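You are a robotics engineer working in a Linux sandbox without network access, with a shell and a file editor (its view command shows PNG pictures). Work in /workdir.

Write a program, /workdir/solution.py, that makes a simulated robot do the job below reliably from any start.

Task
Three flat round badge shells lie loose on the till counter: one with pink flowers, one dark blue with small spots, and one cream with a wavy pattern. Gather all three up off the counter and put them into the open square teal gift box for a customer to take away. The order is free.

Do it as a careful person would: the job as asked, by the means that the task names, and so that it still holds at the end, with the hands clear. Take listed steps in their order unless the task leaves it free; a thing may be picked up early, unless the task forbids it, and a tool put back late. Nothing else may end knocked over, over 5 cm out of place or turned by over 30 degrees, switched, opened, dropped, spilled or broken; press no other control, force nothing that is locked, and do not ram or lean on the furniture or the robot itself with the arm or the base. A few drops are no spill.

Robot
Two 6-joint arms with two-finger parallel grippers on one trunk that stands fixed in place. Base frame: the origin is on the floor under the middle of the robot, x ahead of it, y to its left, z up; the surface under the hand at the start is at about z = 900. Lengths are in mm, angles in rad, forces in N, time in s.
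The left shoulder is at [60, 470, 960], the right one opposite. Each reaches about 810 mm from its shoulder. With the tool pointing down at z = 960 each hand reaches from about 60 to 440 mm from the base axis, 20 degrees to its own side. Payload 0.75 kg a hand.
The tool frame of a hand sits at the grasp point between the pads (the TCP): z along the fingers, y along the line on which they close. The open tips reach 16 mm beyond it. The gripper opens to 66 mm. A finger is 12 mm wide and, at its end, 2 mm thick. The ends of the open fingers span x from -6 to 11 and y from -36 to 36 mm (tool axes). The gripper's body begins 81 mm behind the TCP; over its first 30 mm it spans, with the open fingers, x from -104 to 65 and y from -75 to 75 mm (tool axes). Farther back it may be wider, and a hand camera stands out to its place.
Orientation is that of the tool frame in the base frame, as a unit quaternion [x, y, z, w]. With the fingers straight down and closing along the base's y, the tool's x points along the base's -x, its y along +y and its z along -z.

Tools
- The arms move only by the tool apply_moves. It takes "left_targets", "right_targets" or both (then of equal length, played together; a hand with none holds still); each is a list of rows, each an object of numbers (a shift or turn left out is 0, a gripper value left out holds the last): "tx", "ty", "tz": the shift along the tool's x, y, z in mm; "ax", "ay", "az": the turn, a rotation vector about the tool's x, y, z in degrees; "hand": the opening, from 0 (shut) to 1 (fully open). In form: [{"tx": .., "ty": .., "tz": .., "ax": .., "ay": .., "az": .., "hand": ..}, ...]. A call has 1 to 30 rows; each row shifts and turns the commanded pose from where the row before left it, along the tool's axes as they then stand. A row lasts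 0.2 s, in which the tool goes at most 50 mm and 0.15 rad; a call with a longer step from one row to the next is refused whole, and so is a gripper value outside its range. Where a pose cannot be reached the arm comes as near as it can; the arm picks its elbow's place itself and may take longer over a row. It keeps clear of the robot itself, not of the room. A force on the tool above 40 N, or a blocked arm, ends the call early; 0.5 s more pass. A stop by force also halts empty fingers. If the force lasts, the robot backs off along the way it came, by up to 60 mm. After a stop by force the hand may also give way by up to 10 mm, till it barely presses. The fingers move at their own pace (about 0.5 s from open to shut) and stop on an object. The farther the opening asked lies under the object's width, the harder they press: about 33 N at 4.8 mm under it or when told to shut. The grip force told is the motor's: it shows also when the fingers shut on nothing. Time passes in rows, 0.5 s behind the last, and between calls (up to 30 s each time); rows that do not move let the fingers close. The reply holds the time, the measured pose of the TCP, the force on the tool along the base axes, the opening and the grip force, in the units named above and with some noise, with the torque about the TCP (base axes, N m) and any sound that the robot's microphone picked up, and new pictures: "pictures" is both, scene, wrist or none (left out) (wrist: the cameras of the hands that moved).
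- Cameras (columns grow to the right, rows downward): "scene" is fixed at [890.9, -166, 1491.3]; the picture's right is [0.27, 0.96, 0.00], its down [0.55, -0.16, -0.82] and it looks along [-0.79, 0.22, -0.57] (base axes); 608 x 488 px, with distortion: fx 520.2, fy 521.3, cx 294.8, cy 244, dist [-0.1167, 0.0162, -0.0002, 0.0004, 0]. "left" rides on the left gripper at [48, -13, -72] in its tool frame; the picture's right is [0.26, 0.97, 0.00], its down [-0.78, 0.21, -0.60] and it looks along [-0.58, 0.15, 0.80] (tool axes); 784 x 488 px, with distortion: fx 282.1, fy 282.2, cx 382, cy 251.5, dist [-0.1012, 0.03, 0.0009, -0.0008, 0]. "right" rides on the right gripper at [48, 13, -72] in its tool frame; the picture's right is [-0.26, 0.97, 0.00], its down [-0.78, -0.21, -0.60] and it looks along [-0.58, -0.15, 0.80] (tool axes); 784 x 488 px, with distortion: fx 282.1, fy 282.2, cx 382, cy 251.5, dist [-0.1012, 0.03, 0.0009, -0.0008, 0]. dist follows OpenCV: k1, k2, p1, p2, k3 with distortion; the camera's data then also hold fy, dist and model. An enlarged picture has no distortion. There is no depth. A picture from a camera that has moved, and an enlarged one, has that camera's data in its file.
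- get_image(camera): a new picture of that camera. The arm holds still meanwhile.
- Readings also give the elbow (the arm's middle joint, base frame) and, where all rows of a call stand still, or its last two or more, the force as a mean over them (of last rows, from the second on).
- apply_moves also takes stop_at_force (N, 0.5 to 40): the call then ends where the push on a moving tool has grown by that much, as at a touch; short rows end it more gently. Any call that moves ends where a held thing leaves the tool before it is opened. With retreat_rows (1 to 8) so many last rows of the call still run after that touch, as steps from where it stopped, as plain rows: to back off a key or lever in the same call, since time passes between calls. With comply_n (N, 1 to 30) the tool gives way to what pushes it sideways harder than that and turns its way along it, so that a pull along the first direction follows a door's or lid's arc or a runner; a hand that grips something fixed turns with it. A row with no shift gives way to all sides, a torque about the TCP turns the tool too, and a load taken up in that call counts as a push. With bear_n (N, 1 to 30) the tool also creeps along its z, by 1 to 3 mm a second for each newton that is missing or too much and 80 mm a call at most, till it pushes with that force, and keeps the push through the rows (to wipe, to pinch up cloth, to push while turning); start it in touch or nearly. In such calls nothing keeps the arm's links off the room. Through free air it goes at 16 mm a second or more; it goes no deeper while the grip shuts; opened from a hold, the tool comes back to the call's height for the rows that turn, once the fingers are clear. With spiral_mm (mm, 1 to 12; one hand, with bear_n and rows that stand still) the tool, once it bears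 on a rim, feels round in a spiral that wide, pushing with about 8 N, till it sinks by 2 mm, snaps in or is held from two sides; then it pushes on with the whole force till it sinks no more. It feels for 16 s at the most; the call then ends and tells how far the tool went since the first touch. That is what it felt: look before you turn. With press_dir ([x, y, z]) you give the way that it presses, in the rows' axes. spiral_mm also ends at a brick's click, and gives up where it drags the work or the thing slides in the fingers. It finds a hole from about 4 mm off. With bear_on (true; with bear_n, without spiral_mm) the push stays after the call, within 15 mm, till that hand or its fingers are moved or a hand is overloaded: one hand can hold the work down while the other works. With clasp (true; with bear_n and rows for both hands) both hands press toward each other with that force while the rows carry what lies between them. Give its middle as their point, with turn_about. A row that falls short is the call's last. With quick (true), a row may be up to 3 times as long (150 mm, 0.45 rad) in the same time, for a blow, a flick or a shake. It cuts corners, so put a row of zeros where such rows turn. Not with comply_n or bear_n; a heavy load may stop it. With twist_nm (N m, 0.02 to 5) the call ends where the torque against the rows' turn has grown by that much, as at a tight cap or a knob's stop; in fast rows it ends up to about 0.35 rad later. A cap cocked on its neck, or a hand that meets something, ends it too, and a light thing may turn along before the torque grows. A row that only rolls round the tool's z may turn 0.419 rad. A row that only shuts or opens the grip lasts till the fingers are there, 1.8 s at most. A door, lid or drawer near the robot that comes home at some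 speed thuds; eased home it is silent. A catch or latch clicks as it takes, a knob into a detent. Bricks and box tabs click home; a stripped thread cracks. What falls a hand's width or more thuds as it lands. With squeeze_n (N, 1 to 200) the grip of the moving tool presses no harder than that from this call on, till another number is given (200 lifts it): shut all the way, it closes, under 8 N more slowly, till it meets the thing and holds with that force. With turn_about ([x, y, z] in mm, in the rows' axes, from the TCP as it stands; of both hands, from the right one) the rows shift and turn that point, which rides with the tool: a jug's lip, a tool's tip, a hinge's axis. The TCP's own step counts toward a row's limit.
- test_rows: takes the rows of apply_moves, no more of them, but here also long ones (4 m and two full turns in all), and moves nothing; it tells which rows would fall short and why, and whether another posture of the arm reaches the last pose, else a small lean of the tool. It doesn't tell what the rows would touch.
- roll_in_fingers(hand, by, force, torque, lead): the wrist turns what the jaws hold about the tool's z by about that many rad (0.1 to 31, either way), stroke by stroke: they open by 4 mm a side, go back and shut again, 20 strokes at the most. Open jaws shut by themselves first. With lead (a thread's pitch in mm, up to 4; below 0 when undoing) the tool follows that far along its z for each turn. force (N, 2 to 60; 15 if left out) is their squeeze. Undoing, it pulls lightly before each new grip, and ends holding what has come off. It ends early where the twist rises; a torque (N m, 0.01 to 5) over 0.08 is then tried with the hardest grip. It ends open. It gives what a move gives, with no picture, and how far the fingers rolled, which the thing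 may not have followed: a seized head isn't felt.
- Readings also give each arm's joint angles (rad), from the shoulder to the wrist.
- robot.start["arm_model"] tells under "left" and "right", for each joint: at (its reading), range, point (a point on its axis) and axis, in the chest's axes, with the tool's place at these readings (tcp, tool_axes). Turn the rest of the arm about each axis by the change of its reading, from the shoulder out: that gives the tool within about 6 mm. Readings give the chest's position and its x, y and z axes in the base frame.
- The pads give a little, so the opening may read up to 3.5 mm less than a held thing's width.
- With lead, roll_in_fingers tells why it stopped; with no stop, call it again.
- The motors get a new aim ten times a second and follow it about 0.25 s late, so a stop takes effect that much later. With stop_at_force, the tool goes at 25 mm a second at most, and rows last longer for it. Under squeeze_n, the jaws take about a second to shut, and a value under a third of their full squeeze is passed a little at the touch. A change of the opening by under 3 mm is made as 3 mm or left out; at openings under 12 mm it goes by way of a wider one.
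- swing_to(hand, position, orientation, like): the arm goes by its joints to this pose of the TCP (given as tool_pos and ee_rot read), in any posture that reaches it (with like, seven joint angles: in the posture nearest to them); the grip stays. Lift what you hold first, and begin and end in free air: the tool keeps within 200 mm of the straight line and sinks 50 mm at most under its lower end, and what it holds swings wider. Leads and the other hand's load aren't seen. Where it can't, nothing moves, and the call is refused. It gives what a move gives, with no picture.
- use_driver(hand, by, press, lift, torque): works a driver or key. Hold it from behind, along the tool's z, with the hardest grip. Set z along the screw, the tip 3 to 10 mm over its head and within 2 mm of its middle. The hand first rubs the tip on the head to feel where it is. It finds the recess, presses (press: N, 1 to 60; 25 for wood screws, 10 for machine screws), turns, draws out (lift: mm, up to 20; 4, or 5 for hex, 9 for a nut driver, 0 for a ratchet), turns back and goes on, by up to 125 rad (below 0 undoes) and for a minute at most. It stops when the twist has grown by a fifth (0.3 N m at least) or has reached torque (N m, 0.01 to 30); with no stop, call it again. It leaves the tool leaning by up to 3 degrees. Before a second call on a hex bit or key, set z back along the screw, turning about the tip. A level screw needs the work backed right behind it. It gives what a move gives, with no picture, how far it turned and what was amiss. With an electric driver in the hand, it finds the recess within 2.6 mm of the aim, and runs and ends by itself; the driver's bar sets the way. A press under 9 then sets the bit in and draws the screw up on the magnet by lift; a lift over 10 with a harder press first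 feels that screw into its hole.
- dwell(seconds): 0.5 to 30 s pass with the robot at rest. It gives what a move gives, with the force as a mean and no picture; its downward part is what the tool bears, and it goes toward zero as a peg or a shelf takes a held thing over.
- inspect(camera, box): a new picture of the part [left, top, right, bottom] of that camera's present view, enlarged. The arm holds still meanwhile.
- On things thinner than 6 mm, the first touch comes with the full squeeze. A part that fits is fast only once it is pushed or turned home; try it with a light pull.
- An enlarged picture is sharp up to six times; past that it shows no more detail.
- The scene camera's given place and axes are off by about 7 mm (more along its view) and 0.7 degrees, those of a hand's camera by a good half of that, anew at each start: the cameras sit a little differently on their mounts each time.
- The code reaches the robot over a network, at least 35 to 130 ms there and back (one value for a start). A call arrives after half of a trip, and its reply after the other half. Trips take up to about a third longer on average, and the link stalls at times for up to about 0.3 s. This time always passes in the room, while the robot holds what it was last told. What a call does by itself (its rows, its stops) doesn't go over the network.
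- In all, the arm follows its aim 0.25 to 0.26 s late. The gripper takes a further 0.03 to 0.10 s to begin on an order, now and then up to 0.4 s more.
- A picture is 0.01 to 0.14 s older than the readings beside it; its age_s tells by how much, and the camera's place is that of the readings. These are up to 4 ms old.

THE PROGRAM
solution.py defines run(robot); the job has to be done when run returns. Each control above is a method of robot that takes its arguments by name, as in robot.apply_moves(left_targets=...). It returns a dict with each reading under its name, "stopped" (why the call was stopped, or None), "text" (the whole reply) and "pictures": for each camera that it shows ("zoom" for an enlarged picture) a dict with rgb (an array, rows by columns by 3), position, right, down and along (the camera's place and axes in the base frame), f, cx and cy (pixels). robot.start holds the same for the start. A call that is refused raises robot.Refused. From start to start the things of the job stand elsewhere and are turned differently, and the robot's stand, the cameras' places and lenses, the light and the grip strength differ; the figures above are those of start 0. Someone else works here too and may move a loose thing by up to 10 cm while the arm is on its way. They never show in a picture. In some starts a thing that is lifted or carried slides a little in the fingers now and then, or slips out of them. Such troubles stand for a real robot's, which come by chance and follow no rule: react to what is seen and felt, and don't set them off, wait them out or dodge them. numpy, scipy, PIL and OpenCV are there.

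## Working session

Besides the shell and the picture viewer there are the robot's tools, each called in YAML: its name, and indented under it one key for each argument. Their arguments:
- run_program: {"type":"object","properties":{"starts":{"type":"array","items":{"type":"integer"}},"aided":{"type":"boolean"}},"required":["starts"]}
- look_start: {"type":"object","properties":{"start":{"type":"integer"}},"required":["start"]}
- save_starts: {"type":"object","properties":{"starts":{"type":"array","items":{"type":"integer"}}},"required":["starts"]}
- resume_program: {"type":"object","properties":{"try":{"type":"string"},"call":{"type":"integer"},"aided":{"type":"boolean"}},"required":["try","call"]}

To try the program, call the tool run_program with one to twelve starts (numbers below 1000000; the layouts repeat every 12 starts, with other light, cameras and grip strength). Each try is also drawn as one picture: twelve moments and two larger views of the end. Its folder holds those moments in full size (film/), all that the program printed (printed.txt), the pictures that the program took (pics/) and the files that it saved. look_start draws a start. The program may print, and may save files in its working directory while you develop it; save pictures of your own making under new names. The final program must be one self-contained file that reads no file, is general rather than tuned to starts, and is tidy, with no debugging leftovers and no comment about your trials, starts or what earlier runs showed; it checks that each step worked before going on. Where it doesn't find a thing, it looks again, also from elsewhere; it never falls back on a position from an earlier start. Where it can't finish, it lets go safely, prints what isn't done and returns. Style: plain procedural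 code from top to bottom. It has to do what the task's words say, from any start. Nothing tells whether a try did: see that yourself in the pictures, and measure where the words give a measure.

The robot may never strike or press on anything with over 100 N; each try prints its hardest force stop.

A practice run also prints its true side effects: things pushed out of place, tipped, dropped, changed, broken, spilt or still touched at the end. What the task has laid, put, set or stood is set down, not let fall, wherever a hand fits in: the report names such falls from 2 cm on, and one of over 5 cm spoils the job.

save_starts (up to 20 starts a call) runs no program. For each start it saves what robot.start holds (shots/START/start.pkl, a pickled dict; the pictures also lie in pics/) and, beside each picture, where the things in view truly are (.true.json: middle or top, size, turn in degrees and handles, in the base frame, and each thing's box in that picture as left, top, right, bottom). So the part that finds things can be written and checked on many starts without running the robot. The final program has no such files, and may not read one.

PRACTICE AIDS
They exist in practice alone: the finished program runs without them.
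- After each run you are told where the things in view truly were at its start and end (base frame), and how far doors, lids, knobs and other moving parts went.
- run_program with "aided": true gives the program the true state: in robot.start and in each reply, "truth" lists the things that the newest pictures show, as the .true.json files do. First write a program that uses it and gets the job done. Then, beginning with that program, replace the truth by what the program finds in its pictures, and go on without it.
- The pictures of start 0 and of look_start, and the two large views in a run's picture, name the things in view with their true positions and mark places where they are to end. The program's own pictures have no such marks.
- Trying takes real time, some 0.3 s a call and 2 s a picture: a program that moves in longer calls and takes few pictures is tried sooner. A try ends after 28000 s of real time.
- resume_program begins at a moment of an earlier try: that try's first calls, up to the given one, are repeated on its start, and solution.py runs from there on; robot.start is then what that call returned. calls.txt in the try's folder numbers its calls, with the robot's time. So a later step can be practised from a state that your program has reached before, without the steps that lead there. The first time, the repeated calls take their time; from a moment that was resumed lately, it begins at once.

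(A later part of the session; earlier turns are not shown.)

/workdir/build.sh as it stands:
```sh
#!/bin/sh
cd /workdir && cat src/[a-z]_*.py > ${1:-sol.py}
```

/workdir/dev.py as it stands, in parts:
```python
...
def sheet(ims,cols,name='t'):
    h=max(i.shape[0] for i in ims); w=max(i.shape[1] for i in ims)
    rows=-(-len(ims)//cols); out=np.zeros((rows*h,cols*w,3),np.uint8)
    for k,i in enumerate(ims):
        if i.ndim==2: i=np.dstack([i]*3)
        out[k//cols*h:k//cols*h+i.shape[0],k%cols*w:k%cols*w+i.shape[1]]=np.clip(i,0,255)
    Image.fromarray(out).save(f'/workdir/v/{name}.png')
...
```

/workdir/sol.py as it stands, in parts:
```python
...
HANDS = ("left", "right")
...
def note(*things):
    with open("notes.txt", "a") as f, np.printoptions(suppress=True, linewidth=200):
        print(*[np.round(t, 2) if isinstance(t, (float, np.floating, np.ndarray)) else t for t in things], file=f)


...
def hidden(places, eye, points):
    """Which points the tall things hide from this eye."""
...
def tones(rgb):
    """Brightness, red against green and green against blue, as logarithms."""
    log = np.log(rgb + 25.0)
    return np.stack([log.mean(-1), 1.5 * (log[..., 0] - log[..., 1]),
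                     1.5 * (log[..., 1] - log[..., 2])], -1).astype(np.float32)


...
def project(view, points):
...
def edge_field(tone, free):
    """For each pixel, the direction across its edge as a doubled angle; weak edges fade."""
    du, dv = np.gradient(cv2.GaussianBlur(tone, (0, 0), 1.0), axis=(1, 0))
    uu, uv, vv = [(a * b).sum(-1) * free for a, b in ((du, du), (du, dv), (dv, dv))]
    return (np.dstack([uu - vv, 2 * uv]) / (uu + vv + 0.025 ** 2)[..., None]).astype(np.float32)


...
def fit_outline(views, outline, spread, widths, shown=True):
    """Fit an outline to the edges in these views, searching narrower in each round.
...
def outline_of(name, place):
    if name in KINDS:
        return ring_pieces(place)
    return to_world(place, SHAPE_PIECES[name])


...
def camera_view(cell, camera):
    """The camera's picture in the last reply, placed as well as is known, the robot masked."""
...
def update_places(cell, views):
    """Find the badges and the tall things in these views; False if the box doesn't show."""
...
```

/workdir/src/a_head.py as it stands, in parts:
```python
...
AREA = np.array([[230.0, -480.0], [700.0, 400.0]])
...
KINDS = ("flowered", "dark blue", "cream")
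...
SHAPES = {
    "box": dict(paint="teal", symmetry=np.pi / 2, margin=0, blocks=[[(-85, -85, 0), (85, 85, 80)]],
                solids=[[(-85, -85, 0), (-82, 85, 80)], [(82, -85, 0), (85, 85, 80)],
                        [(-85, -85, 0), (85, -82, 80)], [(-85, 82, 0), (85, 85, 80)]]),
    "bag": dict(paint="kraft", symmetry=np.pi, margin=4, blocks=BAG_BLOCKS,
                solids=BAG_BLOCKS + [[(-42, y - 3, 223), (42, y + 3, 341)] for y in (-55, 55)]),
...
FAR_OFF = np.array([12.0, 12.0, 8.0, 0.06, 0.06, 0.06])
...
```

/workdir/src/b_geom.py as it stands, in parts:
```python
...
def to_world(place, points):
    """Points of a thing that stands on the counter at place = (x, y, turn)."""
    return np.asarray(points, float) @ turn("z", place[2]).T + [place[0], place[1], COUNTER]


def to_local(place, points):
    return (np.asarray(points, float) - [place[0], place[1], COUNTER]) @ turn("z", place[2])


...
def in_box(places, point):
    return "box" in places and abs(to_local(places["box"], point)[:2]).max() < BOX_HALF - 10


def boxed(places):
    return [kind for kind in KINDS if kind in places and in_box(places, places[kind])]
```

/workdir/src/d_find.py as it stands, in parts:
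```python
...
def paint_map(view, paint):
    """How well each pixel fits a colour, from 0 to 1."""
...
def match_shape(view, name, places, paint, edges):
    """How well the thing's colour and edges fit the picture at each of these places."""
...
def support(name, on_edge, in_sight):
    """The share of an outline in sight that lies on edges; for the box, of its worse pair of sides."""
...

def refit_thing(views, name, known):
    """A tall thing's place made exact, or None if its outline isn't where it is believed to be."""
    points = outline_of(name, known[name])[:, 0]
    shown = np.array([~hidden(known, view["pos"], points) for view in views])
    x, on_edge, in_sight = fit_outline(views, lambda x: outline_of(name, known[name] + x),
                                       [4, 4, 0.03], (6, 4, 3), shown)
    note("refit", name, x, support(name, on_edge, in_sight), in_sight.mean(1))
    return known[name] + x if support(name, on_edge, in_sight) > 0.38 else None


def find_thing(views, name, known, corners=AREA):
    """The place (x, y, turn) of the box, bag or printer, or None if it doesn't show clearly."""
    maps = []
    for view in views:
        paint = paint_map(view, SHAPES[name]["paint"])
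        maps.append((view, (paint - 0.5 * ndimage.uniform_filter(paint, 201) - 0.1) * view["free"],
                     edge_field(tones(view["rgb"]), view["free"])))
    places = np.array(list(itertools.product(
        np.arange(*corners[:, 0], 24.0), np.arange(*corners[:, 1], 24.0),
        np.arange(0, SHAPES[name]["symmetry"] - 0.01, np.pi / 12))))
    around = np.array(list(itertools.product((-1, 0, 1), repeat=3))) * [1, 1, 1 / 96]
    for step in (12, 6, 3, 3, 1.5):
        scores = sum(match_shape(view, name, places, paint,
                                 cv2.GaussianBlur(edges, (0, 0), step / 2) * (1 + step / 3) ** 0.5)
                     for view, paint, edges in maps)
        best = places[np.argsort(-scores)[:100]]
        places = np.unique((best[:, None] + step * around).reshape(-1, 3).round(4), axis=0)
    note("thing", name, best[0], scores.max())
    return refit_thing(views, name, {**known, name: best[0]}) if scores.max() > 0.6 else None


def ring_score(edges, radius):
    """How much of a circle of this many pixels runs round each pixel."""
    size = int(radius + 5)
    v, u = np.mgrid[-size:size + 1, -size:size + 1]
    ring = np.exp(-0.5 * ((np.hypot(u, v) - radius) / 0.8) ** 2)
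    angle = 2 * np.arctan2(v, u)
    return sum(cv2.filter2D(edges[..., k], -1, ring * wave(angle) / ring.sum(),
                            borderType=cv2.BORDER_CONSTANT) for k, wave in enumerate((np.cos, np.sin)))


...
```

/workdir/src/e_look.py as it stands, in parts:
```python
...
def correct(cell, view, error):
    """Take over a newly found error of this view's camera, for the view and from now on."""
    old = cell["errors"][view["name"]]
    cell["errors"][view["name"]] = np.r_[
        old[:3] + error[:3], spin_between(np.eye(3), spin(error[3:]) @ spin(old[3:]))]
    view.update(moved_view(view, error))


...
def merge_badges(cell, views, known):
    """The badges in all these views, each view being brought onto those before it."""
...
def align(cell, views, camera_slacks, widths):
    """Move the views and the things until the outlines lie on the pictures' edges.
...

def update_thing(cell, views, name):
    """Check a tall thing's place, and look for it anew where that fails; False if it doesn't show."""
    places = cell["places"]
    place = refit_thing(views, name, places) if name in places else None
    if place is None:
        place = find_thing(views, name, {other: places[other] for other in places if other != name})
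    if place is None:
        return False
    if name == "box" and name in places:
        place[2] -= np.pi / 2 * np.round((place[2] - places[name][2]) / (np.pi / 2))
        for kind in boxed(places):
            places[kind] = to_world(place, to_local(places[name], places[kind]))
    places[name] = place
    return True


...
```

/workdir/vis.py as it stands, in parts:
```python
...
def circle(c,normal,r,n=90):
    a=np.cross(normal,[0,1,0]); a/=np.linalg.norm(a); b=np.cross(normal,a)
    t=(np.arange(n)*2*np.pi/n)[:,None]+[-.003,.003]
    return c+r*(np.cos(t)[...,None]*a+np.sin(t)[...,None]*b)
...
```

```bash
cd /workdir && cat > t19.py <<'EOF'
from dev import *
import sol,sys,glob
from sol import *
sol.note=lambda *a:print(*[np.round(t,2) if isinstance(t,(float,np.ndarray)) else t for t in a]) if a[0] in('thing','refit') else 0
ims=[]
for i in sys.argv[1:]:
    r=pickle.load(open(glob.glob(f'runs/00[67]_start{i}/log.pkl')[0],'rb'))[0]
    cell=dict(reply=r,places={},errors={c:np.zeros(6) for c in('scene',)+HANDS},**{h:dict(mount=np.zeros(3),mount_fit=0,holds=None) for h in HANDS})
    views=[camera_view(cell,c) for c in('scene',)+HANDS]; update_places(cell,views); P=cell['places']
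    P.setdefault('bag',np.array([379,-329.,0]))
    out=[]
    for n in('box','bag'):
        pts=outline_of(n,P[n]); shown=np.array([~hidden(P,v['pos'],pts[:,0]) for v in views])
        x,on,ins=fit_outline(views,lambda x:outline_of(n,P[n]+x),[1,1,.01],(3,),shown); out.append((pts,on,ins))
    for k,v in enumerate(views):
        im=np.uint8(v['rgb']*(.6+.4*v['free'][...,None])).copy()
        for pts,on,ins in out:
            for u,o in zip(project(v,pts[:,0])[ins[k]],on[k][ins[k]]): cv2.circle(im,np.int32(u*16),14,(255,255,0) if o else (255,0,0),-1,cv2.LINE_AA,4)
        ims.append(im[:,:660])
sheet(ims,3)
EOF
python t19.py 18 1
```

```text
thing printer [554.   159.     6.27] 3.55
refit printer [1.17 0.01 0.  ] 0.68 [0.56 0.51 0.32]
thing box [ 299.  -162.     1.5] 2.9
refit box [ 1.66 -0.95 -0.01] 0.73 [0.01 0.38 0.4 ]
thing bag [281.   312.     1.54] 0.97
refit bag [ 0.36 -0.29  0.01] 0.32 [0.68 0.51 0.19]
thing printer [569. 177.   0.] 1.96
refit printer [1.87 0.24 0.  ] 0.59 [0.14 0.46 0.15]
thing box [ 365.   -153.     -0.06] 4.96
refit box [1.5  0.98 0.01] 0.4 [0.64 0.51 0.6 ]
thing bag [ 380. -318.    0.] 2.13
refit bag [ 0.47 -2.33 -0.  ] 0.83 [0.58 0.04 0.34]
```

View /workdir/v/t.png

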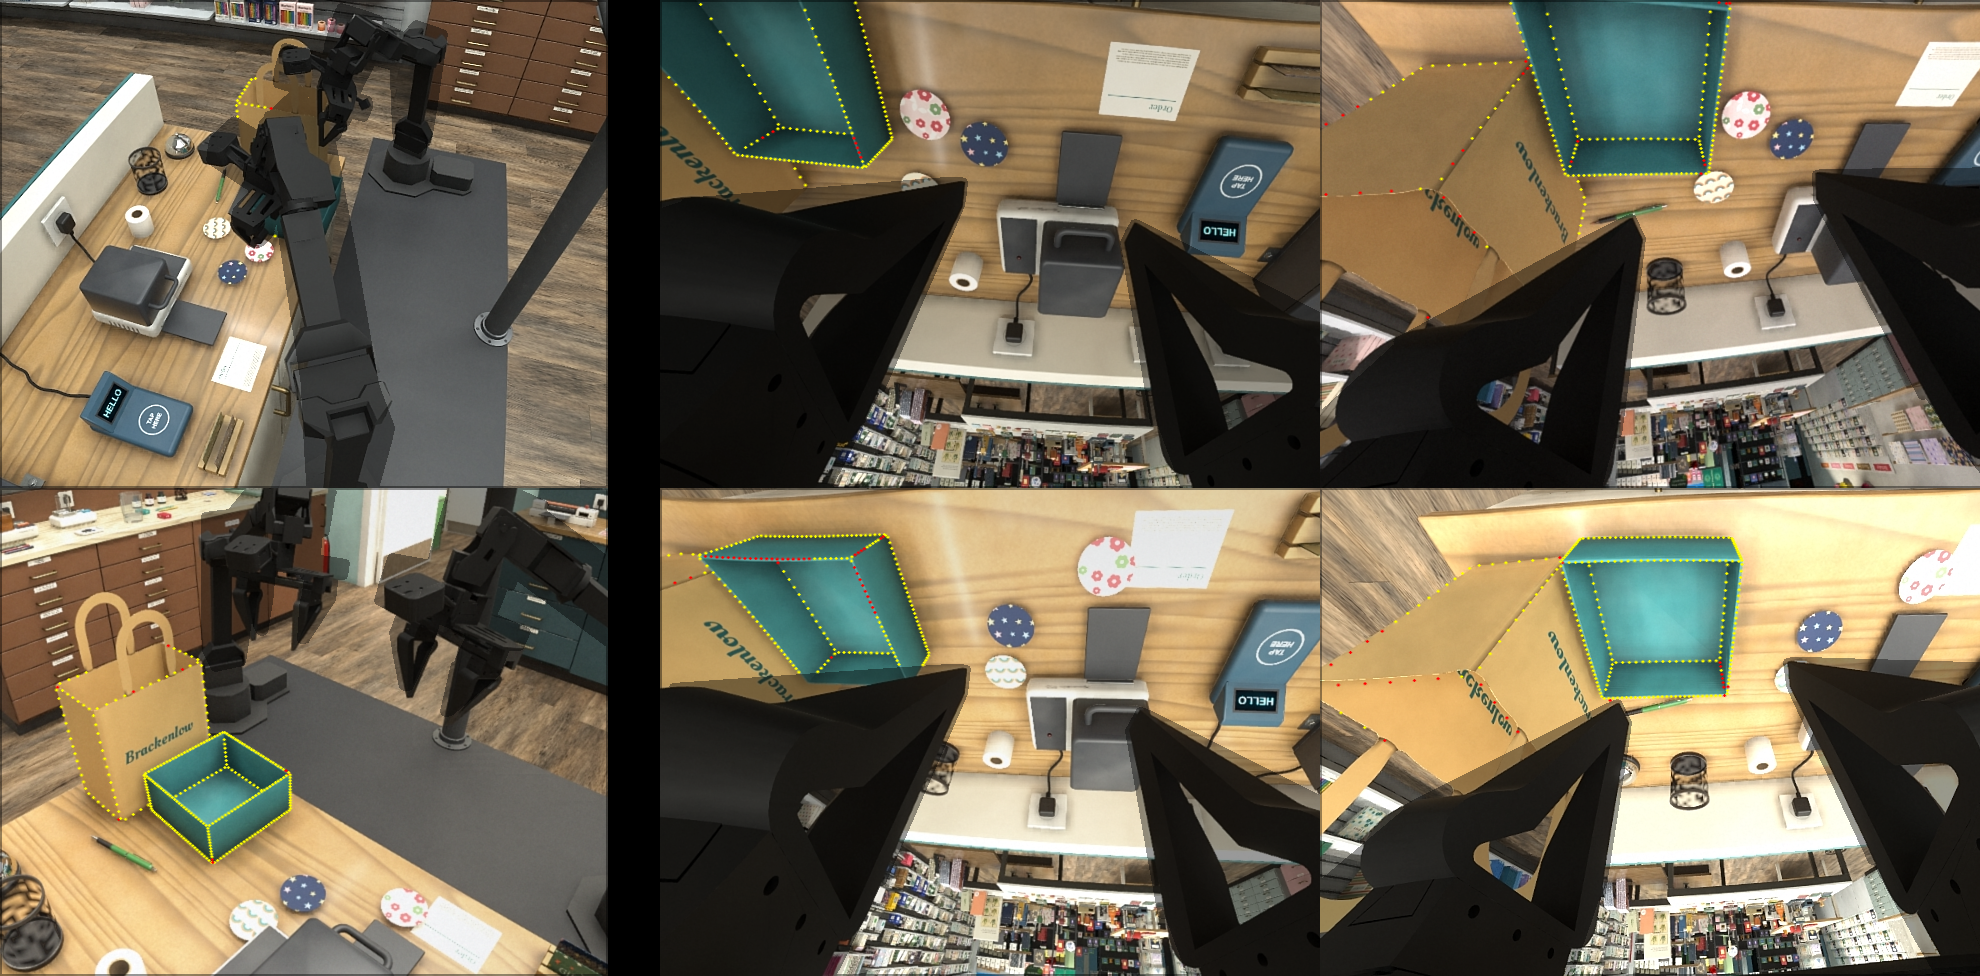

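```bash
cd /workdir && python - <<'EOF'
p='src/d_find.py'; s=open(p).read()
a=s.index('def refit_thing'); b=s.index('def ring_score')
s=s[:a]+'''def refit_thing(views, name, known):
    """How well the views bear out a tall thing near where it is believed to be, and its place."""
    points = outline_of(name, known[name])[:, 0]
    shown = np.array([~hidden(known, view["pos"], points) for view in views])
    x, on_edge, in_sight = fit_outline(views, lambda x: outline_of(name, known[name] + x),
                                       [4, 4, 0.03], (6, 4, 3), shown)
    note("refit", name, known[name] + x, support(name, on_edge, in_sight), on_edge.sum(), in_sight.mean(1))
    return support(name, on_edge, in_sight) * (on_edge.sum() > 15), known[name] + x


def find_thing(views, name, known):
    """Search the counter for the box, bag or printer: how well it shows, and its place."""
    maps = []
    for view in views:
        paint = paint_map(view, SHAPES[name]["paint"])
        maps.append((view, (paint - 0.5 * ndimage.uniform_filter(paint, 201) - 0.1) * view["free"],
                     edge_field(tones(view["rgb"]), view["free"])))
    places = np.array(list(itertools.product(
        np.arange(*AREA[:, 0], 24.0), np.arange(*AREA[:, 1], 24.0),
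        np.arange(0, SHAPES[name]["symmetry"] - 0.01, np.pi / 12))))
    around = np.array(list(itertools.product((-1, 0, 1), repeat=3))) * [1, 1, 1 / 96]
    for step in (12, 6, 3, 3, 1.5):
        scores = sum(match_shape(view, name, places, paint,
                                 cv2.GaussianBlur(edges, (0, 0), step / 2) * (1 + step / 3) ** 0.5)
                     for view, paint, edges in maps)
        ranked, groups = np.column_stack([places, scores])[np.argsort(-scores)], []
        while len(groups) < 4 and len(ranked):
            near = np.linalg.norm(ranked[:, :2] - ranked[0, :2], axis=1) < 90
            groups, ranked = groups + [ranked[near][:40]], ranked[~near]
        places = np.unique((np.vstack(groups)[:, None, :3] + step * around).reshape(-1, 3).round(4), axis=0)
    note("thing", name, np.array([group[0] for group in groups]).round(2).tolist())
    return max((refit_thing(views, name, {**known, name: group[0, :3]}) for group in groups
                if group[0, 3] > 0.6 * groups[0][0, 3]), key=lambda fit: fit[0], default=(0, None))


'''+s[b:]
open(p,'w').write(s)
p='src/e_look.py'; s=open(p).read()
a=s.index('def update_thing')
s=s[:a]+'''def update_thing(cell, views, name, least=0.5):
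    """Check a tall thing's place, and look for it anew where that fails; False if it doesn't show."""
    places = cell["places"]
    fit, place = refit_thing(views, name, places) if name in places else (0, None)
    if fit < 0.5:
        found = find_thing(views, name, {other: places[other] for other in places if other != name})
        fit, place = found if found[0] > fit else (fit, place)
    if fit < least:
        return False
    if name == "box" and name in places:
        place[2] -= np.pi / 2 * np.round((place[2] - places[name][2]) / (np.pi / 2))
        for kind in boxed(places):
            places[kind] = to_world(place, to_local(places[name], places[kind]))
    places[name] = place
    return True


def update_places(cell, views):
    """Find the badges and the tall things in these views; False if the box doesn't show."""
    places = cell["places"]
    for kind in set(KINDS) - set(boxed(places)):
        places.pop(kind, None)
    found = merge_badges(cell, views, places)
    update_thing(cell, views, "printer", 0.25)
    if not update_thing(cell, views, "box", 0.2):
        return False
    for kind, middle in found.items():
        taken = any(np.linalg.norm(middle[:2] - places[other][:2]) < 20 for other in boxed(places))
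        if not in_box(places, middle) or not (taken or kind in places):
            places[kind] = middle
    fits = align(cell, views, [FAR_OFF / 3] * len(views), (9, 6, 4, 2))

    # The pictures only tie the cameras to each other; the arms tie them to the base frame.
    drift = np.mean([cell["errors"][hand][:2] for hand in HANDS], axis=0)
    for view in views:
        correct(cell, view, np.r_[-drift, 0, 0, 0, 0])
    for place in places.values():
        place[:2] -= drift
    update_thing(cell, views, "bag", 0.45)
    return fits["box"] > 0.55
'''
open(p,'w').write(s)
EOF
./build.sh; sed -i "s/^else: sol.note=.*/else: sol.note=lambda *a:(a[0] in('refit','align') and print('     ',*[np.round(t,2) if isinstance(t,(float,np.ndarray)) else t for t in a]))/" t15.py;  python t15.py 2>&1 | cut -c1-250
```

```text
      refit printer [552.85 166.51   0.01] 0.74 209 [0.54 0.46 0.24]
      refit box [ 359.15 -148.1     0.17] 0.54 379 [0.61 0.65 0.61]
      align right [-0.3 -4.1  5.   0.5  0.5 -0.2] | box 0.74 [223 239 225] [-1.4 -2.5 -0.3]; prin 0.85 [122 106  51] [ 2.   0.8 -0.2]; flow 0.99 [90 90 90] [-0.6  2.3  0.2]; dark 0.94 [90 90 90] [ 0.2  0.7 -0.2]; crea 0.99 [90 90 90] [ 0.7 -1.1  0.3]
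      refit bag [ 382.26 -321.5    -0.01] 0.84 93 [0.38 0.09 0.35]
14  |   2.3 -0.8 |   2.9 -1.9 |   2.8 -2.1 | box  3.2 -3.5  0.5 | bag  2.3 -1.5 -0.5 | pri  3.3 -1.6  0.3 7.3s [ 0.   0.3 -0.7 -2.  -0.4  2. ] [-0.  -0.3  2.9  1.   1.3  0.7]
      refit printer [555.17 159.01   6.27] 0.68 215 [0.56 0.51 0.32]
      refit box [ 300.66 -162.95    1.49] 0.73 237 [0.01 0.38 0.4 ]
      align right [ 1.7 -5.   2.8  0.8  0.9  0.4] | box 0.97 [  1 138 147] [-1.9 -1.   0.9]; prin 0.89 [127 115  75] [-2.8  1.6  0.5]; flow 0.98 [67 90 90] [-2.6  1.   0.4]; dark 0.94 [90 90 90] [-2.5  0.4 -0.3]; crea 0.98 [90 24 87] [-3.5  1.4 -0. ]
      refit bag [281.64 311.09   1.54] 0.34 63 [0.68 0.51 0.19]
      refit bag [ 378.67 -327.88   -0.01] 0.78 54 [0.12 0.03 0.35]
      refit bag [279.12 203.97   1.52] 0.31 48 [0.46 0.36 0.31]
      refit bag [287.33  97.98   1.63] 0.3 53 [0.38 0.44 0.48]
18  |  -1.0 -9.1 |  -0.9 -8.6 |  -1.3 -9.2 | box -2.4 -9.5  0.2 | bag -1.3 -7.9 -0.5 | pri  0.2 -8.9 -0.1 7.2s [ 5.2  6.4 -0.   1.4  5.4  2.5] [-5.2 -6.4  6.   2.7  0.5  1. ]
      refit printer [550.45 170.08   6.27] 0.61 160 [0.5  0.46 0.19]
      refit box [328.43 -88.35   0.2 ] 0.64 403 [0.65 0.51 0.48]
      align right [-2.7  0.3  5.  -0.4  0.2 -0.1] | box 0.96 [238 179 176] [-2.5 -3.  -0.1]; prin 0.82 [114 105  43] [3.1 1.6 0.3]; flow 0.92 [90 81 90] [-2.8  0.4  0.5]; dark 0.97 [90 90 74] [-2.1 -0.4 -0.3]; crea 0.96 [90 90 50] [ 0.1 -1.5  0.1];
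      refit bag [ 377.74 -323.49    0.02] 0.9 129 [0.57 0.1  0.38]
 0  |  -1.4  1.2 |  -0.5 -0.2 |   0.3 -1.4 | box -1.7 -1.4  0.2 | bag -2.3 -3.5  0.9 | pri  0.9 -0.3 -0.3 7.1s [-0.2  1.8  6.2 -0.3 -0.3 -0.7] [ 0.2 -1.8  4.2 -0.7 -1.2  0.1]
      refit printer [570.87 177.24   0.  ] 0.59 101 [0.14 0.46 0.15]
      refit printer [318.03 276.49   2.87] 0.24 55 [0.38 0.38 0.23]
      refit printer [423.85 246.14   1.73] 0.29 73 [0.31 0.43 0.36]
      refit box [ 366.5  -152.02   -0.05] 0.4 316 [0.64 0.51 0.6 ]
      align right [ 9.8 -5.   1.4  0.4  1.9  0.8] | box 0.92 [236 192 222] [-3.5 -4.6 -0.2]; prin 0.85 [ 34 104  35] [-4.  -1.8 -0.3]; flow 0.91 [90 90 90] [-4.  -0.1 -0.1]; dark 0.99 [90 90 90] [-3.6 -2.2 -0.1]; crea 0.99 [72 90 32] [-1.6 -2.3  0.6]
      refit bag [ 380.43 -320.25   -0.  ] 0.84 110 [0.58 0.04 0.34]
      refit bag [ 357.6  -415.28    2.75] 0.31 49 [0.59 0.11 0.46]
 1  |   3.6  2.5 |   3.3  1.9 |   3.3  0.9 | box  2.1  0.9 -0.2 | bag  0.4 -0.3 -0.3 | pri  4.1  0.9 -0.3 6.5s [-1.   7.7  0.2 -0.8  1.  -3.2] [ 1.  -7.7 -1.7 -1.2  1.4 -2.3]
      refit printer [593.78 126.45   0.01] 0.79 265 [0.54 0.52 0.4 ]
      refit box [ 387.46 -182.4     0.74] 0.6 438 [0.65 0.34 0.62]
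      align right [ 2.   2.2  0.4 -0.6  0.1  0.1] | box 0.86 [239 127 227] [ 1.5 -0.8  0.2]; prin 0.89 [123 119  92] [-1.  -1.2  0.1]; flow 0.95 [90 90 90] [ 1.4 -2.5  0.3]; dark 0.91 [90 90 90] [-0.5 -1.  -0.3]; crea 0.98 [90 90 90] [-0.3 -1.   0.1]
      refit bag [ 437.73 -370.86    3.14] 0.73 102 [0.55 0.1  0.38]
      refit bag [ 231.28 -367.54    0.01] 0.56 65 [0.57 0.08 0.21]
15  |   3.6  0.9 |   4.5  1.6 |   5.2  1.7 | box  6.0 -0.5  0.6 | bag  7.7 -0.9 -0.3 | pri  4.8  4.0  0.6 6.9s [-2.5 -0.4  4.3 -3.1  1.4  1.3] [ 2.5  0.4  3.4 -0.6  0.7  3.2]
      refit printer [551.87 162.37   0.02] 0.76 149 [0.19 0.43 0.24]
      refit box [ 328.52 -144.47    1.16] 0.62 393 [0.64 0.42 0.5 ]
      align right [ 0.7  2.3  2.  -0.2  0.2 -0.4] | box 0.95 [238 149 181] [-1.3  1.2 -0.4]; prin 0.84 [43 98 56] [ 2.4 -3.  -1. ]; flow 0.97 [90 57 66] [1.7 2.2 0.1]; dark 0.96 [90 90 90] [-0.2  0.2 -0.3]; crea 1.00 [73 90 80] [-0.4 -0.3  0.5];
      refit bag [ 384.63 -323.47   -0.01] 0.89 134 [0.62 0.03 0.46]
16  |   4.6 -2.0 |   5.1 -2.0 |   5.3 -2.1 | box  5.3 -3.1  0.1 | bag  4.6 -3.5 -0.5 | pri  5.3 -1.4  0.3 6.9s [-1.6 -5.7  1.4 -3.4  0.7  3.9] [ 1.6  5.7  5.4 -1.1 -3.6  0.7]
      refit printer [593.02 242.92   0.02] 0.63 150 [0.47 0.44 0.13]
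      refit box [354.66 -68.65   0.17] 0.42 319 [0.64 0.45 0.6 ]
      align right [-5.  10.3  2.3 -1.9 -0.4 -1.4] | box 0.72 [236 172 222] [-1.7 -1.9 -0.9]; prin 0.75 [105  98  28] [ 1.  -9.7  0.2]; flow 0.97 [90 90 90] [ 1.5 -8.2  0.4]; dark 0.94 [90 90 49] [-0.8 -6.2 -0. ]; crea 0.98 [90 90 28] [-0.9 -6.6  0.1]
      refit bag [ 434.   -275.34    0.01] 0.67 114 [0.58 0.11 0.57]
22  |  -0.4 -4.2 |   0.4 -3.8 |   2.0 -3.6 | box  1.9 -6.3  1.0 | bag  4.0 -5.3  0.5 | pri  0.9 -0.6  1.2 6.8s [ 0.4  2.3 -0.4  2.   1.1 -1.1] [-0.4 -2.3  4.2  0.2 -0.3 -0.2]
      refit printer [543.76 141.41   6.3 ] 0.57 138 [0.26 0.49 0.3 ]
      refit box [ 306.54 -183.2    -0.01] 0.52 326 [0.65 0.26 0.62]
      align right [-1.  10.3 -1.4 -2.1 -0.6 -0.6] | box 0.95 [239 102 227] [ 1.2 -3.8  0.3]; prin 0.82 [ 61 112  69] [-1.  -4.5 -0.3]; flow 0.93 [90 90 90] [ 2.  -4.3  0.2]; dark 0.94 [90 90 90] [ 0.3 -4.  -0.2]; crea 0.98 [90 64 90] [ 0.3 -3.4  0.1]
      refit bag [ 396.95 -353.11   -0.13] 0.86 101 [0.55 0.   0.31]
35  |   0.4  2.7 |   1.0  2.6 |   1.5  2.7 | box  2.1  1.1  0.6 | bag 17.0 16.9 -7.4 | pri  1.1  4.9  0.7 7.1s [-0.4  1.2  6.3 -1.6 -0.4  1.4] [ 0.4 -1.2  0.8 -1.2  0.7  0.3]
      refit printer [542.84 176.76   6.27] 0.71 163 [0.43 0.46 0.13]
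      refit box [ 359.8  -151.99    0.07] 0.61 427 [0.64 0.54 0.6 ]
      align right [-3.5 -1.7  5.6 -0.4 -0.  -0.2] | box 0.97 [237 200 223] [-1.8 -5.7 -0.1]; prin 0.90 [ 97 105  29] [-1.3  0.1  0.3]; flow 0.98 [90 90 90] [-1.  -3.   0.7]; dark 0.95 [90 90 90] [-1.7 -0.5 -0.2]; crea 1.00 [90 90 39] [ 1.  -2.8  0.2]
      refit bag [ 378.84 -313.68    3.12] 0.91 124 [0.51 0.12 0.38]
 5  |   1.4  6.1 |   2.3  8.1 |   2.3  5.3 | box  0.8  5.7  0.1 | bag -1.2  6.3 -1.4 | pri  2.3  5.3 -0.4 7.0s [-5.5  6.   0.8 -4.   2.2  0.6] [ 5.5 -6.   2.2 -2.   1.8 -6.6]
      refit printer [546.31 154.56  -0.02] 0.68 142 [0.26 0.45 0.21]
      refit printer [703.09  58.74  -0.03] 0.32 114 [0.56 0.49 0.5 ]
      refit printer [700.15 -95.64   4.24] 0.27 86 [0.5  0.4  0.52]
      refit printer [706.74 142.35   5.6 ] 0.29 87 [0.53 0.49 0.31]
      refit box [ 333.83 -144.25    0.01] 0.51 302 [0.34 0.47 0.61]
      align right [ 0.5 -1.7  3.3  0.1 -0.2  0.3] | box 0.78 [126 169 224] [ 2.5 -0.6  0.4]; prin 0.85 [ 59 103  46] [2.9 3.7 0.3]; flow 0.99 [46 46 90] [1.  1.6 0.2]; dark 0.90 [20 90 76] [ 3.1  1.7 -0.3]; crea 0.96 [82 90 62] [4.5 1.6 0.2];
      refit bag [ 376.57 -326.74   -0.02] 0.65 93 [0.65 0.   0.4 ]
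 7  |   1.8 -1.5 |   0.0 -5.3 |   1.1 -7.7 | box -2.9 -5.3 -1.0 | bag -3.4 -6.7 -0.9 | pri  3.0 -7.2 -0.7 7.6s [ 0.3  3.2 -1.4  0.7 -1.5 -1.4] [-0.3 -3.2  3.4 -2.6  1.5  1.4]
      refit printer [549.89 160.54   0.01] 0.79 217 [0.5  0.46 0.25]
      refit box [ 329.9  -155.99    0.46] 0.64 421 [0.64 0.43 0.57]
      align right [ 5.7 -3.7 -0.5  1.3  1.1 -0.2] | box 0.96 [236 143 208] [-2.3  4.2  0.1]; prin 0.80 [115 104  57] [ 2.6 -1.  -0.7]; flow 0.95 [90 90 90] [1.1 3.6 0.7]; dark 0.88 [90 90 90] [-0.6  2.2 -0.2]; crea 0.98 [90 90 78] [-0.4  1.2 -0.1];
      refit bag [ 381.68 -320.33   -0.01] 0.88 123 [0.62 0.   0.4 ]
 8  |   2.3 -0.3 |   2.9 -0.0 |   3.8 -0.2 | box  2.4 -0.9  0.3 | bag  1.7 -0.3 -0.6 | pri  3.2  0.5  0.1 7.0s [-1.8 -0.7 -2.  -1.2  0.4  4.4] [ 1.8  0.7  0.7 -0.8 -0.7  3.7]
      refit printer [553.87 178.04   0.01] 0.66 140 [0.29 0.46 0.18]
      refit box [345.28 -98.51   0.17] 0.57 426 [0.6  0.5  0.61]
      align right [ 0.6  2.9 -0.2 -0.5  0.2 -0.4] | box 0.93 [220 185 224] [-1.5 -0.6  0.2]; prin 0.86 [ 66 104  42] [ 0.8 -4.3 -0.2]; flow 0.90 [90 67 73] [ 1.4 -2.8  0.1]; dark 0.98 [90 90 90] [-1.9 -2.4 -0.1]; crea 0.99 [90 90 50] [-1.7 -3.1  0.2]
      refit bag [ 383.81 -322.06   -0.  ] 0.91 137 [0.64 0.05 0.42]
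 9  |   1.1 -0.3 |   2.4 -0.6 |   3.3 -1.0 | box  2.7 -2.6  0.1 | bag  3.8 -2.1 -0.1 | pri  2.6  1.4  0.4 7.2s [-1.1  0.5  1.8 -2.3  2.2  3.8] [ 1.1 -0.5  1.4 -0.6 -1.5  0.6]
```

```bash
cd /workdir && ./build.sh solution.py && python -m pyflakes solution.py 2>&1 | head
```

```text
python3.13: No module named pyflakes
```

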